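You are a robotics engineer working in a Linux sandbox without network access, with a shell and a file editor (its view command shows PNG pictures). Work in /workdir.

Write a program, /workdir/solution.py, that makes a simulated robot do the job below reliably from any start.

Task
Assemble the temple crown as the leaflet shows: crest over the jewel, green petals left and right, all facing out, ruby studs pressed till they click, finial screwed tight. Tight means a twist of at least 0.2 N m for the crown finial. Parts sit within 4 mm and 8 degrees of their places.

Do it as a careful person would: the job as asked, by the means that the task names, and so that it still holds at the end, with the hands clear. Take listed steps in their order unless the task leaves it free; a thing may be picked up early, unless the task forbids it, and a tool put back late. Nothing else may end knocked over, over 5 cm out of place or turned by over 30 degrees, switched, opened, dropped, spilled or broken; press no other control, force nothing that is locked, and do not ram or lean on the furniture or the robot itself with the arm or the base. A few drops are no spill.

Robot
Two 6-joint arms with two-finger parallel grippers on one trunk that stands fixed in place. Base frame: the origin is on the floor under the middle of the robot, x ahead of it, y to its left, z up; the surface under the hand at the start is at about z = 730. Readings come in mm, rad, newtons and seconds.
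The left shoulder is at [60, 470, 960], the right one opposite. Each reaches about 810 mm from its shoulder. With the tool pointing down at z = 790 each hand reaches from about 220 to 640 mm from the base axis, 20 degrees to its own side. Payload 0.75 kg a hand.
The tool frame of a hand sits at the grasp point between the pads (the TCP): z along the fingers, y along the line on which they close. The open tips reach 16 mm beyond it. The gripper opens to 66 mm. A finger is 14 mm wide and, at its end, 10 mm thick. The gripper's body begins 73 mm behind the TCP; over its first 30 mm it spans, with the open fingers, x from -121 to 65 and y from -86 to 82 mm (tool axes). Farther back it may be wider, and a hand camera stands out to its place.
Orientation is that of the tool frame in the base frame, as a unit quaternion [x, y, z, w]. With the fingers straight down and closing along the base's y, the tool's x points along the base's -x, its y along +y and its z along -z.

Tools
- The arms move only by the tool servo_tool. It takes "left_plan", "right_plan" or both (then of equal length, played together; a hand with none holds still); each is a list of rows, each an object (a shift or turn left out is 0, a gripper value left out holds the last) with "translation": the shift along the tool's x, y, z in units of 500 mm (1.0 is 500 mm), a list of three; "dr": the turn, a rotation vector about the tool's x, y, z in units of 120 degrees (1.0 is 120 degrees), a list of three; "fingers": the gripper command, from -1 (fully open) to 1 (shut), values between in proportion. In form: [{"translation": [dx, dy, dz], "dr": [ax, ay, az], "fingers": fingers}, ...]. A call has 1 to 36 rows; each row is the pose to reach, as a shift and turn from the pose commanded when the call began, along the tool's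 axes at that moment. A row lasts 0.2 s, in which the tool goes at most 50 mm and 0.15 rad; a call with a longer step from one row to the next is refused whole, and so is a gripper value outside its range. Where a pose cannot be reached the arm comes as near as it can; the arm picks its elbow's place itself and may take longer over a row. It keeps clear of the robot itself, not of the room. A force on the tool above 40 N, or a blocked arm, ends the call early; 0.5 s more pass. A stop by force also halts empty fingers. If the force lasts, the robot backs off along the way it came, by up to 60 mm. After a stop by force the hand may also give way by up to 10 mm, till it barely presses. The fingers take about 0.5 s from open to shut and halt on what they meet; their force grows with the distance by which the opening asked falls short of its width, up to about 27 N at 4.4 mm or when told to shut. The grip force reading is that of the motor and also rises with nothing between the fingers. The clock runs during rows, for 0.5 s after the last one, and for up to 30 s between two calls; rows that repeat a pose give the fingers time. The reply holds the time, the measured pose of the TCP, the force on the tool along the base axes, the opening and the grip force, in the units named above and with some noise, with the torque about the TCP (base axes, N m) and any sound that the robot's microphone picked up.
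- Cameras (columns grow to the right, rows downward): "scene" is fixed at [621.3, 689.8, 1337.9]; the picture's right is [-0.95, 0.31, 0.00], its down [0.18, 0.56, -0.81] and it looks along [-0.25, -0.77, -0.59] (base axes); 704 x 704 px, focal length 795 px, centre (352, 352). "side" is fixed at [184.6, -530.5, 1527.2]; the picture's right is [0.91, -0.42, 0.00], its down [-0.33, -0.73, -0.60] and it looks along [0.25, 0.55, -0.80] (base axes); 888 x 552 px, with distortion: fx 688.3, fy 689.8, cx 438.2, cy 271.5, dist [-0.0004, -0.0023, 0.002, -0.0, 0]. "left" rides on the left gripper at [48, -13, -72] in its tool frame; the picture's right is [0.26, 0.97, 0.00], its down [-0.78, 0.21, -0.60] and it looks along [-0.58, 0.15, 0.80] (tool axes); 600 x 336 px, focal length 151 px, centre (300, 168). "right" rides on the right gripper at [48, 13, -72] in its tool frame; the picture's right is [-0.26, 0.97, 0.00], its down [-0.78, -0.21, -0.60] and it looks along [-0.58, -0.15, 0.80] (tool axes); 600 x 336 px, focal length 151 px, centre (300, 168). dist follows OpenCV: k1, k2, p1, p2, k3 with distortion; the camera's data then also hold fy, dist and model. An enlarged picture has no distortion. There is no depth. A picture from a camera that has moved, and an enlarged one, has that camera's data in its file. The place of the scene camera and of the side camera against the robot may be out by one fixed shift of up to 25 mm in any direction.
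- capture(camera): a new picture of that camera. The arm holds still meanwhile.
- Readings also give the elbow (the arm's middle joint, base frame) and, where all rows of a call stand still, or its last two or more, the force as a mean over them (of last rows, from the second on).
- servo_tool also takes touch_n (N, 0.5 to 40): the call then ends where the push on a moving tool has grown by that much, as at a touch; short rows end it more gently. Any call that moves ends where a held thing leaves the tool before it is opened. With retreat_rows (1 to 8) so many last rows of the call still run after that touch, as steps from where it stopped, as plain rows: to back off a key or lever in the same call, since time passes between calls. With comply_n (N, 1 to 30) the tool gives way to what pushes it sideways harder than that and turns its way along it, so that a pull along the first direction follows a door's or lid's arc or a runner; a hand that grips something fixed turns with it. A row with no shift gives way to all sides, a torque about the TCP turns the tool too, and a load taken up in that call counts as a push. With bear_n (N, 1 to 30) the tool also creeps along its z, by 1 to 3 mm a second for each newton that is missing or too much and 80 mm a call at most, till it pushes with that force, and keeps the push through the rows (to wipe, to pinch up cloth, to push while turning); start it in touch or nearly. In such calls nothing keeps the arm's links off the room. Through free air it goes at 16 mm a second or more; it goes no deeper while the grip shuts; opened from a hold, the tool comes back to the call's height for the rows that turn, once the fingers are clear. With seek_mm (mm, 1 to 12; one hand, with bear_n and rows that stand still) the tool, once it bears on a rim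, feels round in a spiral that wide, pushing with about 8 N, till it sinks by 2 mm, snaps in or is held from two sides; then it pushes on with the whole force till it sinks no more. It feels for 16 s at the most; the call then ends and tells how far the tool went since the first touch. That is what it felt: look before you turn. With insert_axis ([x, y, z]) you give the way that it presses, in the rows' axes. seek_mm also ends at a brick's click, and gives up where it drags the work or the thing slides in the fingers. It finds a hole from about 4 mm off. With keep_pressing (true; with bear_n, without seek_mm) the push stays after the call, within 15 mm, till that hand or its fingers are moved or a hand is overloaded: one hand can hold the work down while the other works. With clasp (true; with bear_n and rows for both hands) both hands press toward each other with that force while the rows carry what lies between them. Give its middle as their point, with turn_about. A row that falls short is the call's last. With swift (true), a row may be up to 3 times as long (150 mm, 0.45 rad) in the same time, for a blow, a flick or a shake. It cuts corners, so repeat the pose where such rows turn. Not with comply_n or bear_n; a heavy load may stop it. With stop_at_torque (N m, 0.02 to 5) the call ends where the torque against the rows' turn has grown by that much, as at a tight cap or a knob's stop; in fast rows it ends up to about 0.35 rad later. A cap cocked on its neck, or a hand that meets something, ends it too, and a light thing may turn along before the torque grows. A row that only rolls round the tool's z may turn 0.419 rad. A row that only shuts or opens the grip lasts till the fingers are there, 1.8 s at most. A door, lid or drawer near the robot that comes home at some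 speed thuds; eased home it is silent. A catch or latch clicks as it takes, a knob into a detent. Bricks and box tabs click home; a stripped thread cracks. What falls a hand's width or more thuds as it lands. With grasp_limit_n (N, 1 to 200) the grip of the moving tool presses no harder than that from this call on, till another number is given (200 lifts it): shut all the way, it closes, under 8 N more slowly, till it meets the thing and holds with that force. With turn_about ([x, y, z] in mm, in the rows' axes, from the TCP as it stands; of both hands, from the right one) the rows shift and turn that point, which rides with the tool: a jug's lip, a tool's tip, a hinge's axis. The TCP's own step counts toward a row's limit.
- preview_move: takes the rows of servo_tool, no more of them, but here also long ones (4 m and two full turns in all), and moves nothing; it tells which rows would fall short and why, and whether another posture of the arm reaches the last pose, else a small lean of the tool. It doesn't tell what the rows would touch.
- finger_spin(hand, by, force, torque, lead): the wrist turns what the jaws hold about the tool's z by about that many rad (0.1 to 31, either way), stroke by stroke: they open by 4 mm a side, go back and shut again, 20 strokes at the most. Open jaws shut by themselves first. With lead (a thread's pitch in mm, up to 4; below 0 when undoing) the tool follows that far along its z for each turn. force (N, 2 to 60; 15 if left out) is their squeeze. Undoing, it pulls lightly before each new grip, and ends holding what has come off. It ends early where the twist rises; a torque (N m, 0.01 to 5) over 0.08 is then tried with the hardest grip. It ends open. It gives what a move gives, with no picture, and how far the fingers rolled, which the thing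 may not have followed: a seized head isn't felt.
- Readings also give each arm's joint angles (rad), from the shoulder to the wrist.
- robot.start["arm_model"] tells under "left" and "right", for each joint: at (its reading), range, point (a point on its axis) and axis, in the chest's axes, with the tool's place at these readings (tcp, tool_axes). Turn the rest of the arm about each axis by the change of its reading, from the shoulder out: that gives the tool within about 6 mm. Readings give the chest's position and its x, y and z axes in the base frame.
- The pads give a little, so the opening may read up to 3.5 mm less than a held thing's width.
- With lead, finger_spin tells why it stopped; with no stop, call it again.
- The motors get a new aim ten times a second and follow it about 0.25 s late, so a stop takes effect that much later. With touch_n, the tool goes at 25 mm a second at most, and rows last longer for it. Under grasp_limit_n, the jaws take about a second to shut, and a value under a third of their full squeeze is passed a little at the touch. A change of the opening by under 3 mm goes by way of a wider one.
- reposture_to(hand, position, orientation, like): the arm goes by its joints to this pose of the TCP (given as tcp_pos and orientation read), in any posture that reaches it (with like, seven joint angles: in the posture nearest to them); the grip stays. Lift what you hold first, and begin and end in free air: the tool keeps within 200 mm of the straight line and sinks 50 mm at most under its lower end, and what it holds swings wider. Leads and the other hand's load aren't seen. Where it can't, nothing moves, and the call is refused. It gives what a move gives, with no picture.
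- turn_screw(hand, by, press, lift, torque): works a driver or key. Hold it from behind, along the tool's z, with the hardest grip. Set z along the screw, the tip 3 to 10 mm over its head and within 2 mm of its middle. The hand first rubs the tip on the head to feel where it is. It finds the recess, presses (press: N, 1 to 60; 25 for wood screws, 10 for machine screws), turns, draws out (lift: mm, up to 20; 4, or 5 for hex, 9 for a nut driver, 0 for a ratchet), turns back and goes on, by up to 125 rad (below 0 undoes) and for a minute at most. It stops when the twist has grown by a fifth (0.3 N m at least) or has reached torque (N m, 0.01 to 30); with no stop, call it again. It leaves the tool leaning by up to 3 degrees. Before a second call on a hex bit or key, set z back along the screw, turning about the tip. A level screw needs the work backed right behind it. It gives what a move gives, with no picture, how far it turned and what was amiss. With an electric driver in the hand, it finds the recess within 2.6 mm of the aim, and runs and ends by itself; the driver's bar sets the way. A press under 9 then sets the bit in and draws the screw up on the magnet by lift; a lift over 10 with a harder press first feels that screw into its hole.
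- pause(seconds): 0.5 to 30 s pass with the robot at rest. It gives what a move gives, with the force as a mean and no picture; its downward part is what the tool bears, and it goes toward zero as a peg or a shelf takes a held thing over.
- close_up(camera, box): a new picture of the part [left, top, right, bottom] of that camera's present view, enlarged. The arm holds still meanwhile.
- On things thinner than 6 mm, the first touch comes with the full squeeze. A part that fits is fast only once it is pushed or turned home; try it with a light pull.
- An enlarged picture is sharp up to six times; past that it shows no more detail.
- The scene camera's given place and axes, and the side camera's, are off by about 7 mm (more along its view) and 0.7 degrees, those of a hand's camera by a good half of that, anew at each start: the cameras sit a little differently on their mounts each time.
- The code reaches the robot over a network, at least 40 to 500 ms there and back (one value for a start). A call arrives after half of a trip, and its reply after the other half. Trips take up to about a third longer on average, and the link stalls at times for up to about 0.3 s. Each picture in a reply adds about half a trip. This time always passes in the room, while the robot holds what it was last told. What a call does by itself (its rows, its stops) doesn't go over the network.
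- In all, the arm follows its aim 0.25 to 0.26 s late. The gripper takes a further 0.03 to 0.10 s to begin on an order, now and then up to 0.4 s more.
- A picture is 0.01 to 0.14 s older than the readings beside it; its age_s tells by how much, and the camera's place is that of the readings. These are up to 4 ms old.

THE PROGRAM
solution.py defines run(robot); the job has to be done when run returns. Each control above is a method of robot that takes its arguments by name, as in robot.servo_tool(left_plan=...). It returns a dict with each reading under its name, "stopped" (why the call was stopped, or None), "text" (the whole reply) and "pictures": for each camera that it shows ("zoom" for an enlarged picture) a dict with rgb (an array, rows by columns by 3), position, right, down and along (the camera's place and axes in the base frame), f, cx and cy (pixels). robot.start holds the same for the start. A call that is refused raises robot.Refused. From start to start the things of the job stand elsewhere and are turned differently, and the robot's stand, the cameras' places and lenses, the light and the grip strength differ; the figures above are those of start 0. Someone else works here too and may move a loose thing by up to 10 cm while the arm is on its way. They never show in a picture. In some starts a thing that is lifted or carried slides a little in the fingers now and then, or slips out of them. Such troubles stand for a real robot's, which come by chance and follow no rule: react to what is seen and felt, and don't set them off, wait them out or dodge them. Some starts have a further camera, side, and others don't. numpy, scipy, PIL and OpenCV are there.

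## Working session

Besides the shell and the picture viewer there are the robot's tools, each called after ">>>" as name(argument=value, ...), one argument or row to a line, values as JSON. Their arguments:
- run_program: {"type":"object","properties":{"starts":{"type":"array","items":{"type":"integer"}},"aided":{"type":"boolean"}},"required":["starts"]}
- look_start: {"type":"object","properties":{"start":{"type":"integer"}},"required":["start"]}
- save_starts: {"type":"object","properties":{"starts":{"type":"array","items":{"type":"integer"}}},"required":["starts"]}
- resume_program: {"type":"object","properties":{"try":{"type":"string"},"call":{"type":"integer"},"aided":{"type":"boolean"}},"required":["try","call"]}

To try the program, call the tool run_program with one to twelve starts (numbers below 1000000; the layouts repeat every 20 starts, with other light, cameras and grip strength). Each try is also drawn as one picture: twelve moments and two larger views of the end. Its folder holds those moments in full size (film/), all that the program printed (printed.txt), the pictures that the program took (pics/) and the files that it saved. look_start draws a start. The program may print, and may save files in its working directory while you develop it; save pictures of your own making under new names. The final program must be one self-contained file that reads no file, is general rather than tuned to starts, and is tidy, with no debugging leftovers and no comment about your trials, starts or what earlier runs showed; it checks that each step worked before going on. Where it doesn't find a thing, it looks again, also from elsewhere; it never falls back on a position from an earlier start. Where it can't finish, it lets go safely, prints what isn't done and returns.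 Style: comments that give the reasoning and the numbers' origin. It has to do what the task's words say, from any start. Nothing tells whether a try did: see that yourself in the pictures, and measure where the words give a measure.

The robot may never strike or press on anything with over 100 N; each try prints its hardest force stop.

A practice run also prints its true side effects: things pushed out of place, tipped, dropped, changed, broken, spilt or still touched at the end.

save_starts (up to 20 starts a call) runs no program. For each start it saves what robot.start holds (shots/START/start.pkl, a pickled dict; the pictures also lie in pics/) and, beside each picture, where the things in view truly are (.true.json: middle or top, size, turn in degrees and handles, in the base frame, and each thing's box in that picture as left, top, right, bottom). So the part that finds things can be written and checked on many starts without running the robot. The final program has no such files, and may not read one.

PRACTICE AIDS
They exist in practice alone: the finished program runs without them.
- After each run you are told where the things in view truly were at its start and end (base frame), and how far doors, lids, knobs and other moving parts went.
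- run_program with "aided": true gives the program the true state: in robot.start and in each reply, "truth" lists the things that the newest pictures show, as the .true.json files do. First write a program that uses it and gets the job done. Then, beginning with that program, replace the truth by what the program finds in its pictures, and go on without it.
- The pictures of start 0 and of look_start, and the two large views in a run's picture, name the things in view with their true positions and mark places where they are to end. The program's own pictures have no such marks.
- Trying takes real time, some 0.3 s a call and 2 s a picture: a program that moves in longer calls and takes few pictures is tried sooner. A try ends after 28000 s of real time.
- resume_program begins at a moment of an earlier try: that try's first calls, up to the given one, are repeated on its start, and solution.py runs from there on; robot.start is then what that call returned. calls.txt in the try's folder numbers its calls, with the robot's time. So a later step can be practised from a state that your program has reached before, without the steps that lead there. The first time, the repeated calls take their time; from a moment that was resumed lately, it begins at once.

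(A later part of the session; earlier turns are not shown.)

>>> run_program(
  starts=[83,86,87,89,91,93,96,97,80,82,98,94],
)

```text
start 83: the program ran to its end; ended at 2061 s after 1266 calls; force stops 0; side effects: none; picture: runs/026_start83/film.png
truly, at the start (base frame, mm): red petal middle [292.0, -126.0, 780.0], turned -90.0 degrees; green petal middle [292.0, -196.0, 780.0], turned -90.0 degrees; red petal middle [292.0, -266.0, 780.0], turned -90.0 degrees; red petal middle [362.0, -126.0, 780.0], turned -90.0 degrees; red petal middle [362.0, -196.0, 780.0], turned -90.0 degrees; green petal middle [362.0, -266.0, 780.0], turned -90.0 degrees; gold crest middle [442.0, -136.0, 791.0], turned -90.0 degrees; halo middle [517.0, -251.0, 828.0], turned -90.0 degrees; wide tier middle [314.0, 192.0, 773.0], turned -61.0 degrees; round tier middle [467.0, 379.0, 761.0], turned -24.0 degrees; beaded ring middle [549.0, 115.0, 751.0], turned -91.0 degrees; small tier middle [562.0, -84.0, 758.0], turned -60.0 degrees; ruby stud middle [472.0, 74.0, 760.0], turned -90.0 degrees; ruby stud middle [472.0, 24.0, 760.0], turned -90.0 degrees; ruby stud middle [472.0, -26.0, 760.0], turned -90.0 degrees; ruby stud middle [522.0, 74.0, 760.0], turned -90.0 degrees
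truly, at the end (base frame, mm): red petal middle [377.0, 60.0, 796.0], turned 134.0 degrees; green petal middle [339.0, -29.0, 796.0], turned -1.0 degrees; red petal middle [303.0, -13.0, 796.0], turned -46.0 degrees; red petal middle [304.0, 60.0, 796.0], turned -136.0 degrees; red petal middle [376.0, -14.0, 796.0], turned 44.0 degrees; green petal middle [341.0, 75.0, 796.0], turned 179.0 degrees; gold crest middle [288.0, 24.0, 807.0], turned -91.0 degrees; halo middle [393.0, 23.0, 844.0], turned 89.0 degrees; wide tier middle [340.0, 23.0, 809.0], turned -28.0 degrees; round tier middle [340.0, 24.0, 853.0], turned 169.0 degrees; beaded ring middle [340.0, 24.0, 875.0], turned 158.0 degrees; small tier middle [341.0, 24.0, 895.0], turned 6.0 degrees; ruby stud middle [339.0, 56.0, 822.0], turned -147.0 degrees; ruby stud middle [311.0, 39.0, 822.0], turned -100.0 degrees; ruby stud middle [312.0, 6.0, 822.0], turned -88.0 degrees; ruby stud middle [368.0, 41.0, 822.0], turned -177.0 degrees
The crown is assembled: its studs have clicked, and its finial has borne 0.28 N m.

start 86: the program ran to its end; ended at 2171 s after 1155 calls; force stops 0; side effects: none; picture: runs/026_start86/film.png
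truly, at the start (base frame, mm): red petal middle [342.0, -126.0, 780.0], turned -90.0 degrees; green petal middle [342.0, -196.0, 780.0], turned -90.0 degrees; red petal middle [342.0, -266.0, 780.0], turned -90.0 degrees; red petal middle [412.0, -126.0, 780.0], turned -90.0 degrees; red petal middle [412.0, -196.0, 780.0], turned -90.0 degrees; green petal middle [412.0, -266.0, 780.0], turned -90.0 degrees; gold crest middle [492.0, -136.0, 791.0], turned -90.0 degrees; halo middle [567.0, -251.0, 828.0], turned -90.0 degrees; wide tier middle [366.0, 161.0, 773.0], turned 75.0 degrees; round tier middle [315.0, 299.0, 761.0], turned 91.0 degrees; beaded ring middle [388.0, 331.0, 751.0], turned 160.0 degrees; small tier middle [547.0, -69.0, 758.0], turned -91.0 degrees; ruby stud middle [522.0, 74.0, 760.0], turned -90.0 degrees; ruby stud middle [522.0, 24.0, 760.0], turned -90.0 degrees; ruby stud middle [522.0, -26.0, 760.0], turned -90.0 degrees; ruby stud middle [572.0, 74.0, 760.0], turned -90.0 degrees
truly, at the end (base frame, mm): red petal middle [431.0, 58.0, 796.0], turned 132.0 degrees; green petal middle [388.0, -28.0, 796.0], turned -5.0 degrees; red petal middle [353.0, -11.0, 796.0], turned -49.0 degrees; red petal middle [357.0, 62.0, 796.0], turned -139.0 degrees; red petal middle [426.0, -16.0, 796.0], turned 41.0 degrees; green petal middle [395.0, 75.0, 796.0], turned 176.0 degrees; gold crest middle [340.0, 27.0, 807.0], turned -94.0 degrees; halo middle [443.0, 20.0, 844.0], turned 87.0 degrees; wide tier middle [391.0, 23.0, 809.0], turned 26.0 degrees; round tier middle [391.0, 23.0, 853.0], turned -71.0 degrees; beaded ring middle [392.0, 23.0, 875.0], turned -27.0 degrees; small tier middle [392.0, 23.0, 895.0], turned -114.0 degrees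; ruby stud middle [364.0, 42.0, 822.0], turned -123.0 degrees; ruby stud middle [421.0, 38.0, 822.0], turned 174.0 degrees; ruby stud middle [361.0, 9.0, 822.0], turned -73.0 degrees; ruby stud middle [393.0, 56.0, 822.0], turned -155.0 degrees
The crown is assembled: its studs have clicked, and its finial has borne 0.25 N m.

start 87: the program ran to its end; ended at 2041 s after 1225 calls; force stops 0; side effects: none; picture: runs/026_start87/film.png
truly, at the start (base frame, mm): red petal middle [292.0, -126.0, 780.0], turned -90.0 degrees; green petal middle [292.0, -196.0, 780.0], turned -90.0 degrees; red petal middle [292.0, -266.0, 780.0], turned -90.0 degrees; red petal middle [362.0, -126.0, 780.0], turned -90.0 degrees; red petal middle [362.0, -196.0, 780.0], turned -90.0 degrees; green petal middle [362.0, -266.0, 780.0], turned -90.0 degrees; gold crest middle [442.0, -136.0, 791.0], turned -90.0 degrees; halo middle [517.0, -251.0, 828.0], turned -90.0 degrees; wide tier middle [319.0, 177.0, 773.0], turned 14.0 degrees; round tier middle [492.0, 354.0, 761.0], turned 136.0 degrees; beaded ring middle [373.0, 417.0, 737.0], turned 100.0 degrees; small tier middle [429.0, 238.0, 758.0], turned -143.0 degrees; ruby stud middle [472.0, 74.0, 760.0], turned -90.0 degrees; ruby stud middle [472.0, 24.0, 760.0], turned -90.0 degrees; ruby stud middle [472.0, -26.0, 760.0], turned -90.0 degrees; ruby stud middle [522.0, 74.0, 760.0], turned -90.0 degrees
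truly, at the end (base frame, mm): red petal middle [380.0, 61.0, 796.0], turned 133.0 degrees; green petal middle [341.0, -26.0, 796.0], turned -2.0 degrees; red petal middle [305.0, -10.0, 796.0], turned -47.0 degrees; red petal middle [307.0, 64.0, 796.0], turned -137.0 degrees; red petal middle [377.0, -12.0, 796.0], turned 43.0 degrees; green petal middle [345.0, 77.0, 796.0], turned 178.0 degrees; gold crest middle [291.0, 27.0, 807.0], turned -92.0 degrees; halo middle [393.0, 23.0, 844.0], turned 88.0 degrees; wide tier middle [343.0, 25.0, 809.0], turned 149.0 degrees; round tier middle [343.0, 25.0, 853.0], turned -132.0 degrees; beaded ring middle [343.0, 25.0, 875.0], turned -64.0 degrees; small tier middle [343.0, 25.0, 895.0], turned 89.0 degrees; ruby stud middle [314.0, 9.0, 822.0], turned 10.0 degrees; ruby stud middle [371.0, 41.0, 822.0], turned 176.0 degrees; ruby stud middle [342.0, -8.0, 822.0], turned -50.0 degrees; ruby stud middle [343.0, 58.0, 822.0], turned -139.0 degrees
The crown is assembled: its studs have clicked, and its finial has borne 0.27 N m.

start 89: the program ran to its end; ended at 2056 s after 1182 calls; force stops 0; side effects: none; picture: runs/026_start89/film.png
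truly, at the start (base frame, mm): red petal middle [292.0, -126.0, 780.0], turned -90.0 degrees; green petal middle [292.0, -196.0, 780.0], turned -90.0 degrees; red petal middle [292.0, -266.0, 780.0], turned -90.0 degrees; red petal middle [362.0, -126.0, 780.0], turned -90.0 degrees; red petal middle [362.0, -196.0, 780.0], turned -90.0 degrees; green petal middle [362.0, -266.0, 780.0], turned -90.0 degrees; gold crest middle [442.0, -136.0, 791.0], turned -90.0 degrees; halo middle [517.0, -251.0, 828.0], turned -90.0 degrees; wide tier middle [362.0, 217.0, 773.0], turned -7.0 degrees; round tier middle [309.0, 346.0, 761.0], turned 47.0 degrees; beaded ring middle [451.0, 376.0, 751.0], turned -147.0 degrees; small tier middle [535.0, 298.0, 758.0], turned 90.0 degrees; ruby stud middle [472.0, 74.0, 760.0], turned -90.0 degrees; ruby stud middle [472.0, 24.0, 760.0], turned -90.0 degrees; ruby stud middle [472.0, -26.0, 760.0], turned -90.0 degrees; ruby stud middle [522.0, 74.0, 760.0], turned -90.0 degrees
truly, at the end (base frame, mm): red petal middle [378.0, 61.0, 796.0], turned 134.0 degrees; green petal middle [340.0, -27.0, 796.0], turned -2.0 degrees; red petal middle [304.0, -12.0, 796.0], turned -46.0 degrees; red petal middle [305.0, 62.0, 796.0], turned -136.0 degrees; red petal middle [377.0, -13.0, 796.0], turned 44.0 degrees; green petal middle [342.0, 76.0, 796.0], turned 179.0 degrees; gold crest middle [289.0, 26.0, 807.0], turned -91.0 degrees; halo middle [393.0, 24.0, 844.0], turned 89.0 degrees; wide tier middle [341.0, 25.0, 809.0], turned 154.0 degrees; round tier middle [341.0, 25.0, 853.0], turned 153.0 degrees; beaded ring middle [341.0, 24.0, 875.0], turned -60.0 degrees; small tier middle [341.0, 25.0, 895.0], turned -6.0 degrees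; ruby stud middle [313.0, 7.0, 822.0], turned 6.0 degrees; ruby stud middle [368.0, 43.0, 822.0], turned 171.0 degrees; ruby stud middle [343.0, -8.0, 822.0], turned -45.0 degrees; ruby stud middle [339.0, 58.0, 822.0], turned -146.0 degrees
Trouble with the small tier: the small tier isn't where it should be.
The crown is assembled: its studs have clicked, and its finial has borne 0.27 N m.

start 91: the program ran to its end; ended at 1960 s after 1186 calls; force stops 0; side effects: none; picture: runs/026_start91/film.png
truly, at the start (base frame, mm): red petal middle [292.0, -126.0, 780.0], turned -90.0 degrees; green petal middle [292.0, -196.0, 780.0], turned -90.0 degrees; red petal middle [292.0, -266.0, 780.0], turned -90.0 degrees; red petal middle [362.0, -126.0, 780.0], turned -90.0 degrees; red petal middle [362.0, -196.0, 780.0], turned -90.0 degrees; green petal middle [362.0, -266.0, 780.0], turned -90.0 degrees; gold crest middle [442.0, -136.0, 791.0], turned -90.0 degrees; halo middle [517.0, -251.0, 828.0], turned -90.0 degrees; wide tier middle [305.0, 174.0, 773.0], turned -4.0 degrees; round tier middle [347.0, 345.0, 761.0], turned -9.0 degrees; beaded ring middle [424.0, 389.0, 751.0], turned -78.0 degrees; small tier middle [474.0, 122.0, 758.0], turned 152.0 degrees; ruby stud middle [472.0, 74.0, 760.0], turned -90.0 degrees; ruby stud middle [472.0, 24.0, 760.0], turned -90.0 degrees; ruby stud middle [472.0, -26.0, 760.0], turned -90.0 degrees; ruby stud middle [522.0, 74.0, 760.0], turned -90.0 degrees
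truly, at the end (base frame, mm): red petal middle [375.0, 62.0, 796.0], turned 135.0 degrees; green petal middle [339.0, -27.0, 796.0], turned 0.0 degrees; red petal middle [302.0, -12.0, 796.0], turned -45.0 degrees; red petal middle [302.0, 61.0, 796.0], turned -134.0 degrees; red petal middle [376.0, -11.0, 796.0], turned 45.0 degrees; green petal middle [338.0, 77.0, 796.0], turned -179.0 degrees; gold crest middle [286.0, 24.0, 807.0], turned -90.0 degrees; halo middle [391.0, 25.0, 844.0], turned 90.0 degrees; wide tier middle [339.0, 24.0, 809.0], turned 30.0 degrees; round tier middle [338.0, 25.0, 853.0], turned 176.0 degrees; beaded ring middle [339.0, 25.0, 875.0], turned 9.0 degrees; small tier middle [339.0, 25.0, 895.0], turned 143.0 degrees; ruby stud middle [338.0, 57.0, 822.0], turned -134.0 degrees; ruby stud middle [310.0, 41.0, 822.0], turned -92.0 degrees; ruby stud middle [310.0, 8.0, 822.0], turned -87.0 degrees; ruby stud middle [367.0, 8.0, 822.0], turned 113.0 degrees
The crown is assembled: its studs have clicked, and its finial has borne 0.27 N m.

start 93: the program ran to its end; ended at 1801 s after 1115 calls; force stops 0; side effects: none; picture: runs/026_start93/film.png
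truly, at the start (base frame, mm): red petal middle [292.0, -126.0, 780.0], turned -90.0 degrees; green petal middle [292.0, -196.0, 780.0], turned -90.0 degrees; red petal middle [292.0, -266.0, 780.0], turned -90.0 degrees; red petal middle [362.0, -126.0, 780.0], turned -90.0 degrees; red petal middle [362.0, -196.0, 780.0], turned -90.0 degrees; green petal middle [362.0, -266.0, 780.0], turned -90.0 degrees; gold crest middle [442.0, -136.0, 791.0], turned -90.0 degrees; halo middle [517.0, -251.0, 828.0], turned -90.0 degrees; wide tier middle [319.0, 153.0, 773.0], turned 97.0 degrees; round tier middle [344.0, 357.0, 761.0], turned 152.0 degrees; beaded ring middle [451.0, 349.0, 751.0], turned -56.0 degrees; small tier middle [410.0, 137.0, 758.0], turned 0.0 degrees; ruby stud middle [472.0, 74.0, 760.0], turned -90.0 degrees; ruby stud middle [472.0, 24.0, 760.0], turned -90.0 degrees; ruby stud middle [472.0, -26.0, 760.0], turned -90.0 degrees; ruby stud middle [522.0, 74.0, 760.0], turned -90.0 degrees
truly, at the end (base frame, mm): red petal middle [378.0, 63.0, 796.0], turned 134.0 degrees; green petal middle [339.0, -26.0, 796.0], turned -1.0 degrees; red petal middle [376.0, -11.0, 796.0], turned 44.0 degrees; red petal middle [305.0, 64.0, 796.0], turned -136.0 degrees; red petal middle [303.0, -10.0, 796.0], turned -47.0 degrees; green petal middle [341.0, 78.0, 796.0], turned 179.0 degrees; gold crest middle [288.0, 28.0, 807.0], turned -91.0 degrees; halo middle [393.0, 25.0, 844.0], turned 89.0 degrees; wide tier middle [340.0, 26.0, 809.0], turned -154.0 degrees; round tier middle [340.0, 26.0, 853.0], turned -107.0 degrees; beaded ring middle [340.0, 26.0, 875.0], turned 133.0 degrees; small tier middle [340.0, 26.0, 895.0], turned 24.0 degrees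; ruby stud middle [313.0, 45.0, 822.0], turned -103.0 degrees; ruby stud middle [367.0, 8.0, 822.0], turned 0.0 degrees; ruby stud middle [310.0, 12.0, 822.0], turned -82.0 degrees; ruby stud middle [370.0, 41.0, 822.0], turned 177.0 degrees
Trouble with the finial: the finial isn't where it should be.
The crown is assembled: its studs have clicked, and its finial has borne 0.26 N m.

start 96: the program ran to its end; ended at 1911 s after 1168 calls; force stops 0; side effects: none; picture: runs/026_start96/film.png
truly, at the start (base frame, mm): red petal middle [292.0, -126.0, 780.0], turned -90.0 degrees; green petal middle [292.0, -196.0, 780.0], turned -90.0 degrees; red petal middle [292.0, -266.0, 780.0], turned -90.0 degrees; red petal middle [362.0, -126.0, 780.0], turned -90.0 degrees; red petal middle [362.0, -196.0, 780.0], turned -90.0 degrees; green petal middle [362.0, -266.0, 780.0], turned -90.0 degrees; gold crest middle [442.0, -136.0, 791.0], turned -90.0 degrees; halo middle [517.0, -251.0, 828.0], turned -90.0 degrees; wide tier middle [533.0, 232.0, 773.0], turned 152.0 degrees; round tier middle [301.0, 150.0, 761.0], turned -97.0 degrees; beaded ring middle [400.0, 307.0, 751.0], turned -112.0 degrees; small tier middle [391.0, 465.0, 743.0], turned -155.0 degrees; ruby stud middle [472.0, 74.0, 760.0], turned -90.0 degrees; ruby stud middle [472.0, 24.0, 760.0], turned -90.0 degrees; ruby stud middle [472.0, -26.0, 760.0], turned -90.0 degrees; ruby stud middle [522.0, 74.0, 760.0], turned -90.0 degrees
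truly, at the end (base frame, mm): red petal middle [376.0, 64.0, 796.0], turned 134.0 degrees; green petal middle [340.0, -24.0, 796.0], turned 1.0 degrees; red petal middle [303.0, -9.0, 796.0], turned -45.0 degrees; red petal middle [303.0, 64.0, 796.0], turned -135.0 degrees; red petal middle [376.0, -9.0, 796.0], turned 45.0 degrees; green petal middle [340.0, 79.0, 796.0], turned 180.0 degrees; gold crest middle [288.0, 28.0, 807.0], turned -90.0 degrees; halo middle [392.0, 27.0, 844.0], turned 90.0 degrees; wide tier middle [340.0, 28.0, 809.0], turned 153.0 degrees; round tier middle [340.0, 27.0, 853.0], turned 3.0 degrees; beaded ring middle [340.0, 28.0, 875.0], turned 81.0 degrees; small tier middle [340.0, 27.0, 895.0], turned 44.0 degrees; ruby stud middle [338.0, 61.0, 822.0], turned -132.0 degrees; ruby stud middle [310.0, 43.0, 822.0], turned -98.0 degrees; ruby stud middle [312.0, 10.0, 822.0], turned -87.0 degrees; ruby stud middle [369.0, 13.0, 822.0], turned 105.0 degrees
The crown is assembled: its studs have clicked, and its finial has borne 0.26 N m.

start 97: the program ran to its end; ended at 2130 s after 1162 calls; force stops 0; side effects: none; picture: runs/026_start97/film.png
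truly, at the start (base frame, mm): red petal middle [342.0, -176.0, 780.0], turned -90.0 degrees; green petal middle [342.0, -246.0, 780.0], turned -90.0 degrees; red petal middle [342.0, -316.0, 780.0], turned -90.0 degrees; red petal middle [412.0, -176.0, 780.0], turned -90.0 degrees; red petal middle [412.0, -246.0, 780.0], turned -90.0 degrees; green petal middle [412.0, -316.0, 780.0], turned -90.0 degrees; gold crest middle [492.0, -186.0, 791.0], turned -90.0 degrees; halo middle [567.0, -301.0, 828.0], turned -90.0 degrees; wide tier middle [334.0, 118.0, 773.0], turned -177.0 degrees; round tier middle [528.0, 177.0, 761.0], turned 119.0 degrees; beaded ring middle [413.0, 240.0, 751.0], turned -175.0 degrees; small tier middle [456.0, 359.0, 751.0], turned -108.0 degrees; ruby stud middle [522.0, 24.0, 760.0], turned -90.0 degrees; ruby stud middle [522.0, -26.0, 760.0], turned -90.0 degrees; ruby stud middle [522.0, -76.0, 760.0], turned -90.0 degrees; ruby stud middle [572.0, 24.0, 760.0], turned -90.0 degrees
truly, at the end (base frame, mm): red petal middle [353.0, -63.0, 796.0], turned -48.0 degrees; green petal middle [389.0, -80.0, 796.0], turned -4.0 degrees; red petal middle [426.0, -67.0, 796.0], turned 42.0 degrees; red petal middle [357.0, 10.0, 796.0], turned -139.0 degrees; red petal middle [431.0, 6.0, 796.0], turned 132.0 degrees; green petal middle [395.0, 23.0, 796.0], turned 177.0 degrees; gold crest middle [340.0, -25.0, 807.0], turned -93.0 degrees; halo middle [444.0, -31.0, 844.0], turned 87.0 degrees; wide tier middle [392.0, -28.0, 809.0], turned 144.0 degrees; round tier middle [392.0, -28.0, 853.0], turned 128.0 degrees; beaded ring middle [391.0, -28.0, 875.0], turned -114.0 degrees; small tier middle [391.0, -28.0, 895.0], turned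 93.0 degrees; ruby stud middle [422.0, -15.0, 822.0], turned -165.0 degrees; ruby stud middle [362.0, -42.0, 822.0], turned -82.0 degrees; ruby stud middle [366.0, -9.0, 822.0], turned 166.0 degrees; ruby stud middle [396.0, 4.0, 822.0], turned -166.0 degrees
The crown is assembled: its studs have clicked, and its finial has borne 0.26 N m.

start 80: the program ran to its end; ended at 2031 s after 1209 calls; force stops 0; side effects: none; picture: runs/026_start80/film.png
truly, at the start (base frame, mm): red petal middle [342.0, -176.0, 780.0], turned -90.0 degrees; green petal middle [342.0, -246.0, 780.0], turned -90.0 degrees; red petal middle [342.0, -316.0, 780.0], turned -90.0 degrees; red petal middle [412.0, -176.0, 780.0], turned -90.0 degrees; red petal middle [412.0, -246.0, 780.0], turned -90.0 degrees; green petal middle [412.0, -316.0, 780.0], turned -90.0 degrees; gold crest middle [492.0, -186.0, 791.0], turned -90.0 degrees; halo middle [567.0, -301.0, 828.0], turned -90.0 degrees; wide tier middle [447.0, 105.0, 773.0], turned -7.0 degrees; round tier middle [314.0, 336.0, 761.0], turned 153.0 degrees; beaded ring middle [535.0, 222.0, 751.0], turned 102.0 degrees; small tier middle [493.0, 327.0, 758.0], turned 6.0 degrees; ruby stud middle [522.0, 24.0, 760.0], turned -90.0 degrees; ruby stud middle [522.0, -26.0, 760.0], turned -90.0 degrees; ruby stud middle [522.0, -76.0, 760.0], turned -90.0 degrees; ruby stud middle [572.0, 24.0, 760.0], turned -90.0 degrees
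truly, at the end (base frame, mm): red petal middle [430.0, -64.0, 796.0], turned 44.0 degrees; green petal middle [393.0, -79.0, 796.0], turned -1.0 degrees; red petal middle [431.0, 9.0, 796.0], turned 134.0 degrees; red petal middle [356.0, -63.0, 796.0], turned -46.0 degrees; red petal middle [357.0, 10.0, 796.0], turned -136.0 degrees; green petal middle [394.0, 24.0, 796.0], turned 179.0 degrees; gold crest middle [341.0, -27.0, 807.0], turned -91.0 degrees; halo middle [446.0, -28.0, 844.0], turned 89.0 degrees; wide tier middle [393.0, -28.0, 809.0], turned 91.0 degrees; round tier middle [394.0, -27.0, 853.0], turned -8.0 degrees; beaded ring middle [394.0, -28.0, 875.0], turned 31.0 degrees; small tier middle [394.0, -27.0, 895.0], turned -113.0 degrees; ruby stud middle [364.0, -12.0, 822.0], turned -108.0 degrees; ruby stud middle [422.0, -43.0, 822.0], turned 12.0 degrees; ruby stud middle [365.0, -45.0, 822.0], turned -71.0 degrees; ruby stud middle [421.0, -11.0, 822.0], turned -173.0 degrees
The crown is assembled: its studs have clicked, and its finial has borne 0.26 N m.

start 82: the program ran to its end; ended at 2164 s after 1338 calls; force stops 0; side effects: none; picture: runs/026_start82/film.png
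truly, at the start (base frame, mm): red petal middle [342.0, -176.0, 780.0], turned -90.0 degrees; green petal middle [342.0, -246.0, 780.0], turned -90.0 degrees; red petal middle [342.0, -316.0, 780.0], turned -90.0 degrees; red petal middle [412.0, -176.0, 780.0], turned -90.0 degrees; red petal middle [412.0, -246.0, 780.0], turned -90.0 degrees; green petal middle [412.0, -316.0, 780.0], turned -90.0 degrees; gold crest middle [492.0, -186.0, 791.0], turned -90.0 degrees; halo middle [567.0, -301.0, 828.0], turned -90.0 degrees; wide tier middle [405.0, 122.0, 773.0], turned 178.0 degrees; round tier middle [370.0, 220.0, 761.0], turned 70.0 degrees; beaded ring middle [596.0, 191.0, 751.0], turned 0.0 degrees; small tier middle [411.0, 414.0, 743.0], turned 132.0 degrees; ruby stud middle [522.0, 24.0, 760.0], turned -90.0 degrees; ruby stud middle [522.0, -26.0, 760.0], turned -90.0 degrees; ruby stud middle [522.0, -76.0, 760.0], turned -90.0 degrees; ruby stud middle [572.0, 24.0, 760.0], turned -90.0 degrees
truly, at the end (base frame, mm): red petal middle [353.0, -60.0, 796.0], turned -45.0 degrees; green petal middle [390.0, 28.0, 796.0], turned -180.0 degrees; red petal middle [426.0, -61.0, 796.0], turned 45.0 degrees; red petal middle [353.0, 13.0, 796.0], turned -136.0 degrees; red petal middle [426.0, 12.0, 796.0], turned 135.0 degrees; green petal middle [390.0, -76.0, 796.0], turned 0.0 degrees; gold crest middle [337.0, -24.0, 807.0], turned -91.0 degrees; halo middle [442.0, -25.0, 844.0], turned 89.0 degrees; wide tier middle [389.0, -24.0, 809.0], turned -147.0 degrees; round tier middle [390.0, -25.0, 853.0], turned -63.0 degrees; beaded ring middle [390.0, -25.0, 875.0], turned -21.0 degrees; small tier middle [390.0, -24.0, 895.0], turned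 -85.0 degrees; ruby stud middle [388.0, 9.0, 822.0], turned -116.0 degrees; ruby stud middle [361.0, -42.0, 822.0], turned -73.0 degrees; ruby stud middle [360.0, -9.0, 822.0], turned 170.0 degrees; ruby stud middle [417.0, -6.0, 822.0], turned -175.0 degrees
Trouble with the green petal: the green petal doesn't go down to its seat.
Trouble with the beaded ring: the left arm was stopped on its way.
Trouble with the beaded ring: the beaded ring has slipped out of the fingers.
The crown is assembled: its studs have clicked, and its finial has borne 0.26 N m.

start 98: the program ran to its end; ended at 1786 s after 1024 calls; force stops 0; side effects: none; picture: runs/026_start98/film.png
truly, at the start (base frame, mm): red petal middle [292.0, -226.0, 780.0], turned -90.0 degrees; green petal middle [292.0, -296.0, 780.0], turned -90.0 degrees; red petal middle [292.0, -366.0, 780.0], turned -90.0 degrees; red petal middle [362.0, -226.0, 780.0], turned -90.0 degrees; red petal middle [362.0, -296.0, 780.0], turned -90.0 degrees; green petal middle [362.0, -366.0, 780.0], turned -90.0 degrees; gold crest middle [442.0, -236.0, 791.0], turned -90.0 degrees; halo middle [517.0, -351.0, 828.0], turned -90.0 degrees; wide tier middle [301.0, 48.0, 773.0], turned 90.0 degrees; round tier middle [285.0, 274.0, 761.0], turned 0.0 degrees; beaded ring middle [566.0, -48.0, 751.0], turned -14.0 degrees; small tier middle [497.0, 28.0, 758.0], turned 98.0 degrees; ruby stud middle [472.0, -26.0, 760.0], turned -90.0 degrees; ruby stud middle [472.0, -76.0, 760.0], turned -90.0 degrees; ruby stud middle [472.0, -126.0, 760.0], turned -90.0 degrees; ruby stud middle [522.0, -26.0, 760.0], turned -90.0 degrees
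truly, at the end (base frame, mm): red petal middle [302.0, -115.0, 796.0], turned -45.0 degrees; green petal middle [339.0, -130.0, 796.0], turned 0.0 degrees; red petal middle [303.0, -41.0, 796.0], turned -135.0 degrees; red petal middle [376.0, -115.0, 796.0], turned 45.0 degrees; red petal middle [376.0, -42.0, 796.0], turned 135.0 degrees; green petal middle [339.0, -26.0, 796.0], turned 180.0 degrees; gold crest middle [287.0, -78.0, 807.0], turned -90.0 degrees; halo middle [392.0, -78.0, 844.0], turned 90.0 degrees; wide tier middle [339.0, -79.0, 809.0], turned -152.0 degrees; round tier middle [339.0, -79.0, 853.0], turned -139.0 degrees; beaded ring middle [339.0, -79.0, 875.0], turned -46.0 degrees; small tier middle [340.0, -78.0, 895.0], turned 86.0 degrees; ruby stud middle [311.0, -61.0, 822.0], turned 168.0 degrees; ruby stud middle [368.0, -63.0, 822.0], turned 61.0 degrees; ruby stud middle [367.0, -96.0, 822.0], turned 8.0 degrees; ruby stud middle [338.0, -112.0, 822.0], turned -42.0 degrees
The crown is assembled: its studs have clicked, and its finial has borne 0.28 N m.

start 94: the program ran to its end; ended at 1403 s after 911 calls; force stops 0; side effects: none; picture: runs/026_start94/film.png
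truly, at the start (base frame, mm): red petal middle [342.0, -126.0, 780.0], turned -90.0 degrees; green petal middle [342.0, -196.0, 780.0], turned -90.0 degrees; red petal middle [342.0, -266.0, 780.0], turned -90.0 degrees; red petal middle [412.0, -126.0, 780.0], turned -90.0 degrees; red petal middle [412.0, -196.0, 780.0], turned -90.0 degrees; green petal middle [412.0, -266.0, 780.0], turned -90.0 degrees; gold crest middle [492.0, -136.0, 791.0], turned -90.0 degrees; halo middle [567.0, -251.0, 828.0], turned -90.0 degrees; wide tier middle [381.0, 284.0, 773.0], turned -105.0 degrees; round tier middle [423.0, 476.0, 746.0], turned -153.0 degrees; beaded ring middle [583.0, 235.0, 751.0], turned 116.0 degrees; small tier middle [299.0, 380.0, 758.0], turned -93.0 degrees; ruby stud middle [522.0, 74.0, 760.0], turned -90.0 degrees; ruby stud middle [522.0, 24.0, 760.0], turned -90.0 degrees; ruby stud middle [522.0, -26.0, 760.0], turned -90.0 degrees; ruby stud middle [572.0, 74.0, 760.0], turned -90.0 degrees
truly, at the end (base frame, mm): red petal middle [434.0, 53.0, 796.0], turned 130.0 degrees; green petal middle [389.0, -31.0, 796.0], turned -5.0 degrees; red petal middle [354.0, -13.0, 796.0], turned -50.0 degrees; red petal middle [361.0, 60.0, 796.0], turned -140.0 degrees; red petal middle [427.0, -20.0, 796.0], turned 40.0 degrees; green petal middle [399.0, 72.0, 796.0], turned 175.0 degrees; gold crest middle [342.0, 25.0, 807.0], turned -95.0 degrees; halo middle [567.0, -251.0, 828.0], turned -90.0 degrees; wide tier middle [394.0, 21.0, 809.0], turned 86.0 degrees; round tier middle [394.0, 21.0, 853.0], turned -141.0 degrees; beaded ring middle [394.0, 20.0, 875.0], turned 81.0 degrees; small tier middle [394.0, 21.0, 895.0], turned 88.0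 degrees; ruby stud middle [396.0, 53.0, 822.0], turned -166.0 degrees; ruby stud middle [367.0, 39.0, 822.0], turned -106.0 degrees; ruby stud middle [364.0, 6.0, 822.0], turned -85.0 degrees; ruby stud middle [424.0, 35.0, 822.0], turned 166.0 degrees
Trouble with the finial: no hand can get the finial to its place.
Trouble with the finial: no hand can get the finial to its place.
Trouble with the finial: no hand can get the finial to its place.
Trouble with the finial: no hand can get the finial to its place.
Trouble with the finial: no hand can get the finial to its place.
Trouble with the finial: no hand can get the finial to its place.
Not finished: the finial isn't on after 6 attempts.  Still to be put on: finial, halo.
```

View /workdir/runs/026_start94/film.png

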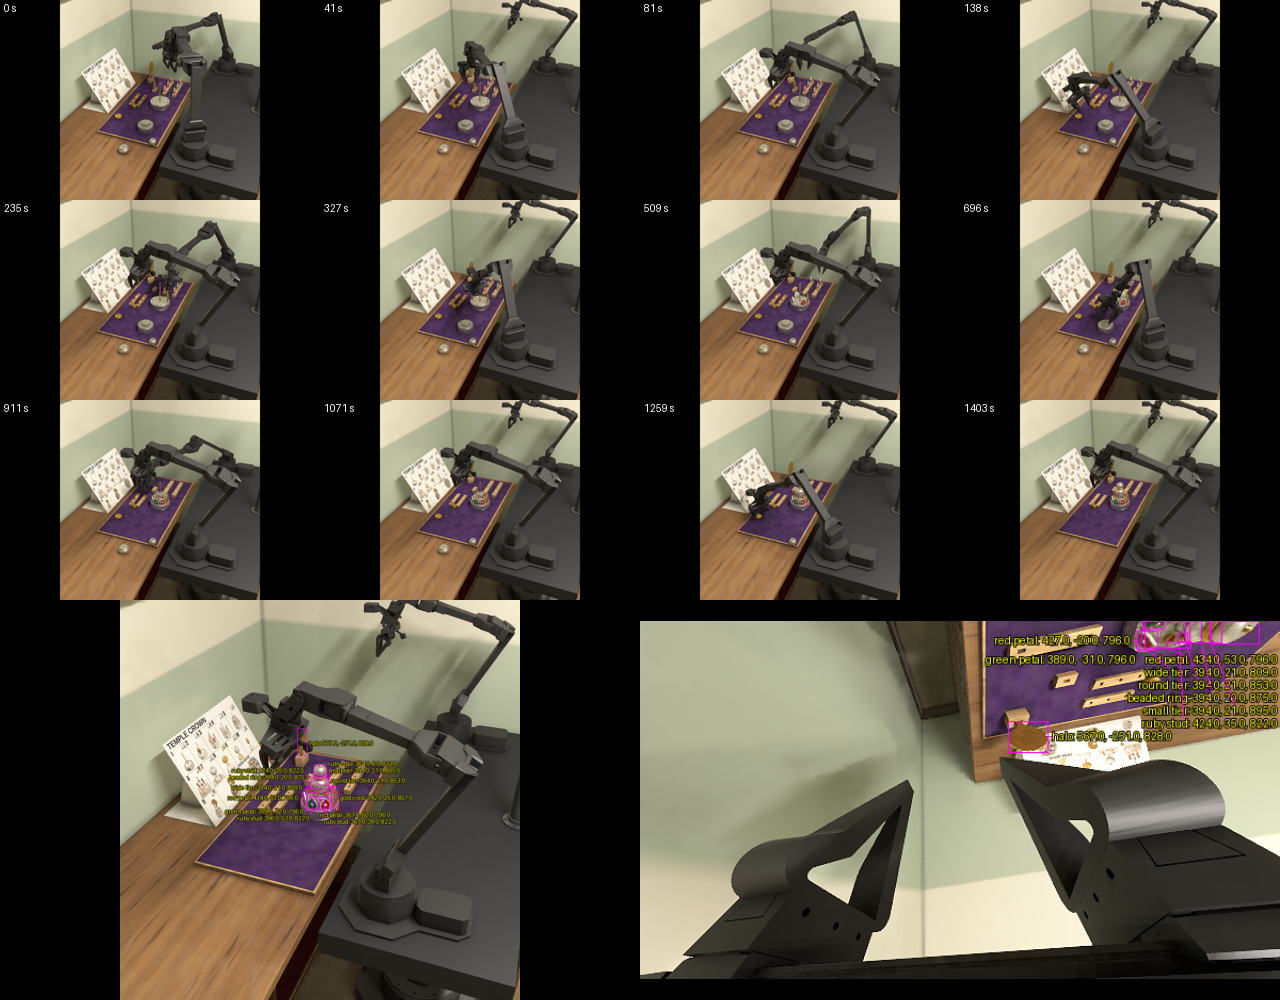

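```bash
cd /workdir
ls runs/026_start94 runs/026_start94/pics | head -20; tail -5 runs/026_start94/calls.txt | cut -c1-300; grep -a "== finial" runs/02[14]*/log.txt | cut -c1-150
```

```text
runs/026_start94:
calls.txt
film
film.png
pics
printed.txt
solution.py

runs/026_start94/pics:
000_left.json
000_left.png
000_right.json
000_right.png
000_scene.json
000_scene.png
000_side.json
000_side.png
001_scene.json
001_scene.png
005_zoom.json
907 1365.5 s servo_tool
908 1365.6 s close_up
909 1365.8 s close_up
910 1366.0 s close_up
911 1403.1 s servo_tool
runs/021_start22/log.txt:[1013 1799] == finial [117.   82.7  -0.1] -> [ -94. -100.    0.] L 9.0 lean 30
runs/021_start22/log.txt:[1052 1870] == finial [ -94. -100.    0.] -> [  1.8  -3.3 164. ] R 0.9 lean 0
runs/021_start22/log.txt:[1069 1925] == finial [  1.2 -96.9   0.5] -> [ -94. -100.    0.] R 7.8 lean -15
runs/021_start23/log.txt:[867 1411] == finial [179.1 159.6   0.5] -> [ -1.6  -3.3 163.3] L -0.1 lean 0
runs/021_start24/log.txt:[936 1457] == finial [197.5 215.   -0.8] -> [-94. -80.   0.] L 9.5 lean 30
runs/021_start24/log.txt:[952 1502] == finial [196.9 216.1   0.2] -> [-94. -80.   0.] L 11.1 lean 23
runs/021_start24/log.txt:[989 1554] == finial [-94. -80.   0.] -> [  0.   -2.  163.4] R 4.8 lean 0
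runs/021_start26/log.txt:[864 1308] == finial [181.2 243.9  -0. ] -> [ -2.3  -2.  163.9] L 1.5 lean 0
runs/021_start27/log.txt:[803 1240] == finial [220.5 150.2   0.1] -> [  1.7  -0.6 163.6] L 1.8 lean 0
runs/021_start29/log.txt:[852 1382] == finial [190.1 167.3  -0.5] -> [  0.6  -2.4 163.8] L -0.1 lean 0
runs/021_start31/log.txt:[842 1448] == finial [216.2 161.2   0.9] -> [ -2.6  -2.  163.7] L 1.1 lean 0
runs/021_start32/log.txt:[830 1430] == finial [179.2  99.9   0.8] -> [-84.  90.   0.] L 8.0 lean -38
runs/021_start32/log.txt:[863 1486] == finial [-84.  90.   0.] -> [  3.1  -1.2 163.7] R -0.1 lean 0
runs/021_start33/log.txt:[859 1307] == finial [189.2 123.    0.3] -> [ -0.9   1.8 163.6] L 0.9 lean 0
runs/021_start36/log.txt:[898 1622] == finial [135.2 103.5  -0.4] -> [ -3.2   0.4 163.9] L -0.1 lean 0
runs/021_start37/log.txt:[879 1363] == finial [121.7 123.2  -0.7] -> [-94. 100.   0.] L 9.5 lean 15
runs/021_start37/log.txt:[920 1419] == finial [-94. 100.   0.] -> [ -0.1  -0.5 164.1] R 3.4 lean 0
runs/024_start60/log.txt:[805 1319] == finial [188.3 175.8  -0.1] -> [-94.  90.   0.] L 11.9 lean 23
runs/024_start60/log.txt:[835 1366] == finial [-94.  90.   0.] -> [ -1.9  -0.7 163.9] R 5.5 lean 0
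runs/024_start61/log.txt:[853 1286] == finial [190.2 105.7  -0.7] -> [  0.5   0.2 163.4] L 1.2 lean 0
runs/024_start62/log.txt:[868 1387] == finial [117.1  82.2   0.1] -> [-84.  70.   0.] L 8.6 lean 23
runs/024_start62/log.txt:[899 1440] == finial [-84.  70.   0.] -> [  0.8  -1.4 163.7] R 2.2 lean 0
runs/024_start64/log.txt:[781 1112] == finial [197.  216.7  -0.4] -> [-94. -80.   0.] L 10.6 lean 23
runs/024_start64/log.txt:[812 1164] == finial [-94. -80.   0.] -> [ -0.5  -0.9 163.6] R 2.8 lean 0
runs/024_start65/log.txt:[812 1201] == finial [118.1 200.1  -0.7] -> [-64. 120.   0.] L 6.0 lean 0
runs/024_start65/log.txt:[852 1254] == finial [-64. 120.   0.] -> [  1.9  -1.3 163.9] R 0.2 lean 0
runs/024_start68/log.txt:[803 1220] == finial [160.  160.2  -0. ] -> [-94. -80.   0.] L 8.6 lean 23
runs/024_start68/log.txt:[842 1282] == finial [-94. -80.   0.] -> [ -1.3  -0.7 163.8] R 0.8 lean 0
runs/024_start70/log.txt:[785 1181] == finial [222.6 165.   -0.2] -> [-94. 110.   0.] L 6.5 lean 23
runs/024_start70/log.txt:[815 1222] == finial [-94. 110.   0.] -> [  0.5  -1.7 163.8] R -0.3 lean 0
runs/024_start72/log.txt:[770 1137] == finial [178.8  99.7   1. ] -> [-94.  80.   0.] L 8.0 lean 30
runs/024_start72/log.txt:[801 1180] == finial [-94.  80.   0.] -> [ -0.2  -0.  164.4] R -0.2 lean 0
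runs/024_start74/log.txt:[869 1382] == finial [141.2  89.2   0.5] -> [ -4. 170.   0.] L 9.0 lean -23
runs/024_start74/log.txt:[900 1426] == finial [ -4. 170.   0.] -> [  0.2  -0.6 163.8] L 2.6 lean 0
runs/024_start75/log.txt:[858 1301] == finial [200.  113.2   0.3] -> [-94.  80.   0.] L 9.3 lean 30
runs/024_start75/log.txt:[891 1350] == finial [-94.  80.   0.] -> [ -1.    1.  163.7] R 1.8 lean 0
runs/024_start78/log.txt:[773 1186] == finial [172.4 220.3  -0.4] -> [-74. 110.   0.] L 5.7 lean 7
runs/024_start78/log.txt:[802 1228] == finial [-74. 110.   0.] -> [ -1.   -5.6 163.6] R -0.2 lean 0
runs/024_start79/log.txt:[829 1373] == finial [207.5 221.9   0.1] -> [ -94. -100.    0.] L 10.0 lean 23
runs/024_start79/log.txt:[871 1460] == finial [ -94. -100.    0.] -> [ -0.3  -0.8 164. ] R 0.7 lean 0
```

>>> save_starts(
  starts=[94,74,86,82],
)

```text
shots/94: start.pkl, pics/000_scene.true.json, pics/000_right.true.json, pics/000_left.true.json, pics/000_side.true.json
shots/74: start.pkl, pics/000_scene.true.json, pics/000_right.true.json, pics/000_left.true.json, pics/000_side.true.json
shots/86: start.pkl, pics/000_scene.true.json, pics/000_right.true.json, pics/000_left.true.json, pics/000_side.true.json
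shots/82: start.pkl, pics/000_scene.true.json, pics/000_right.true.json, pics/000_left.true.json, pics/000_side.true.json
```

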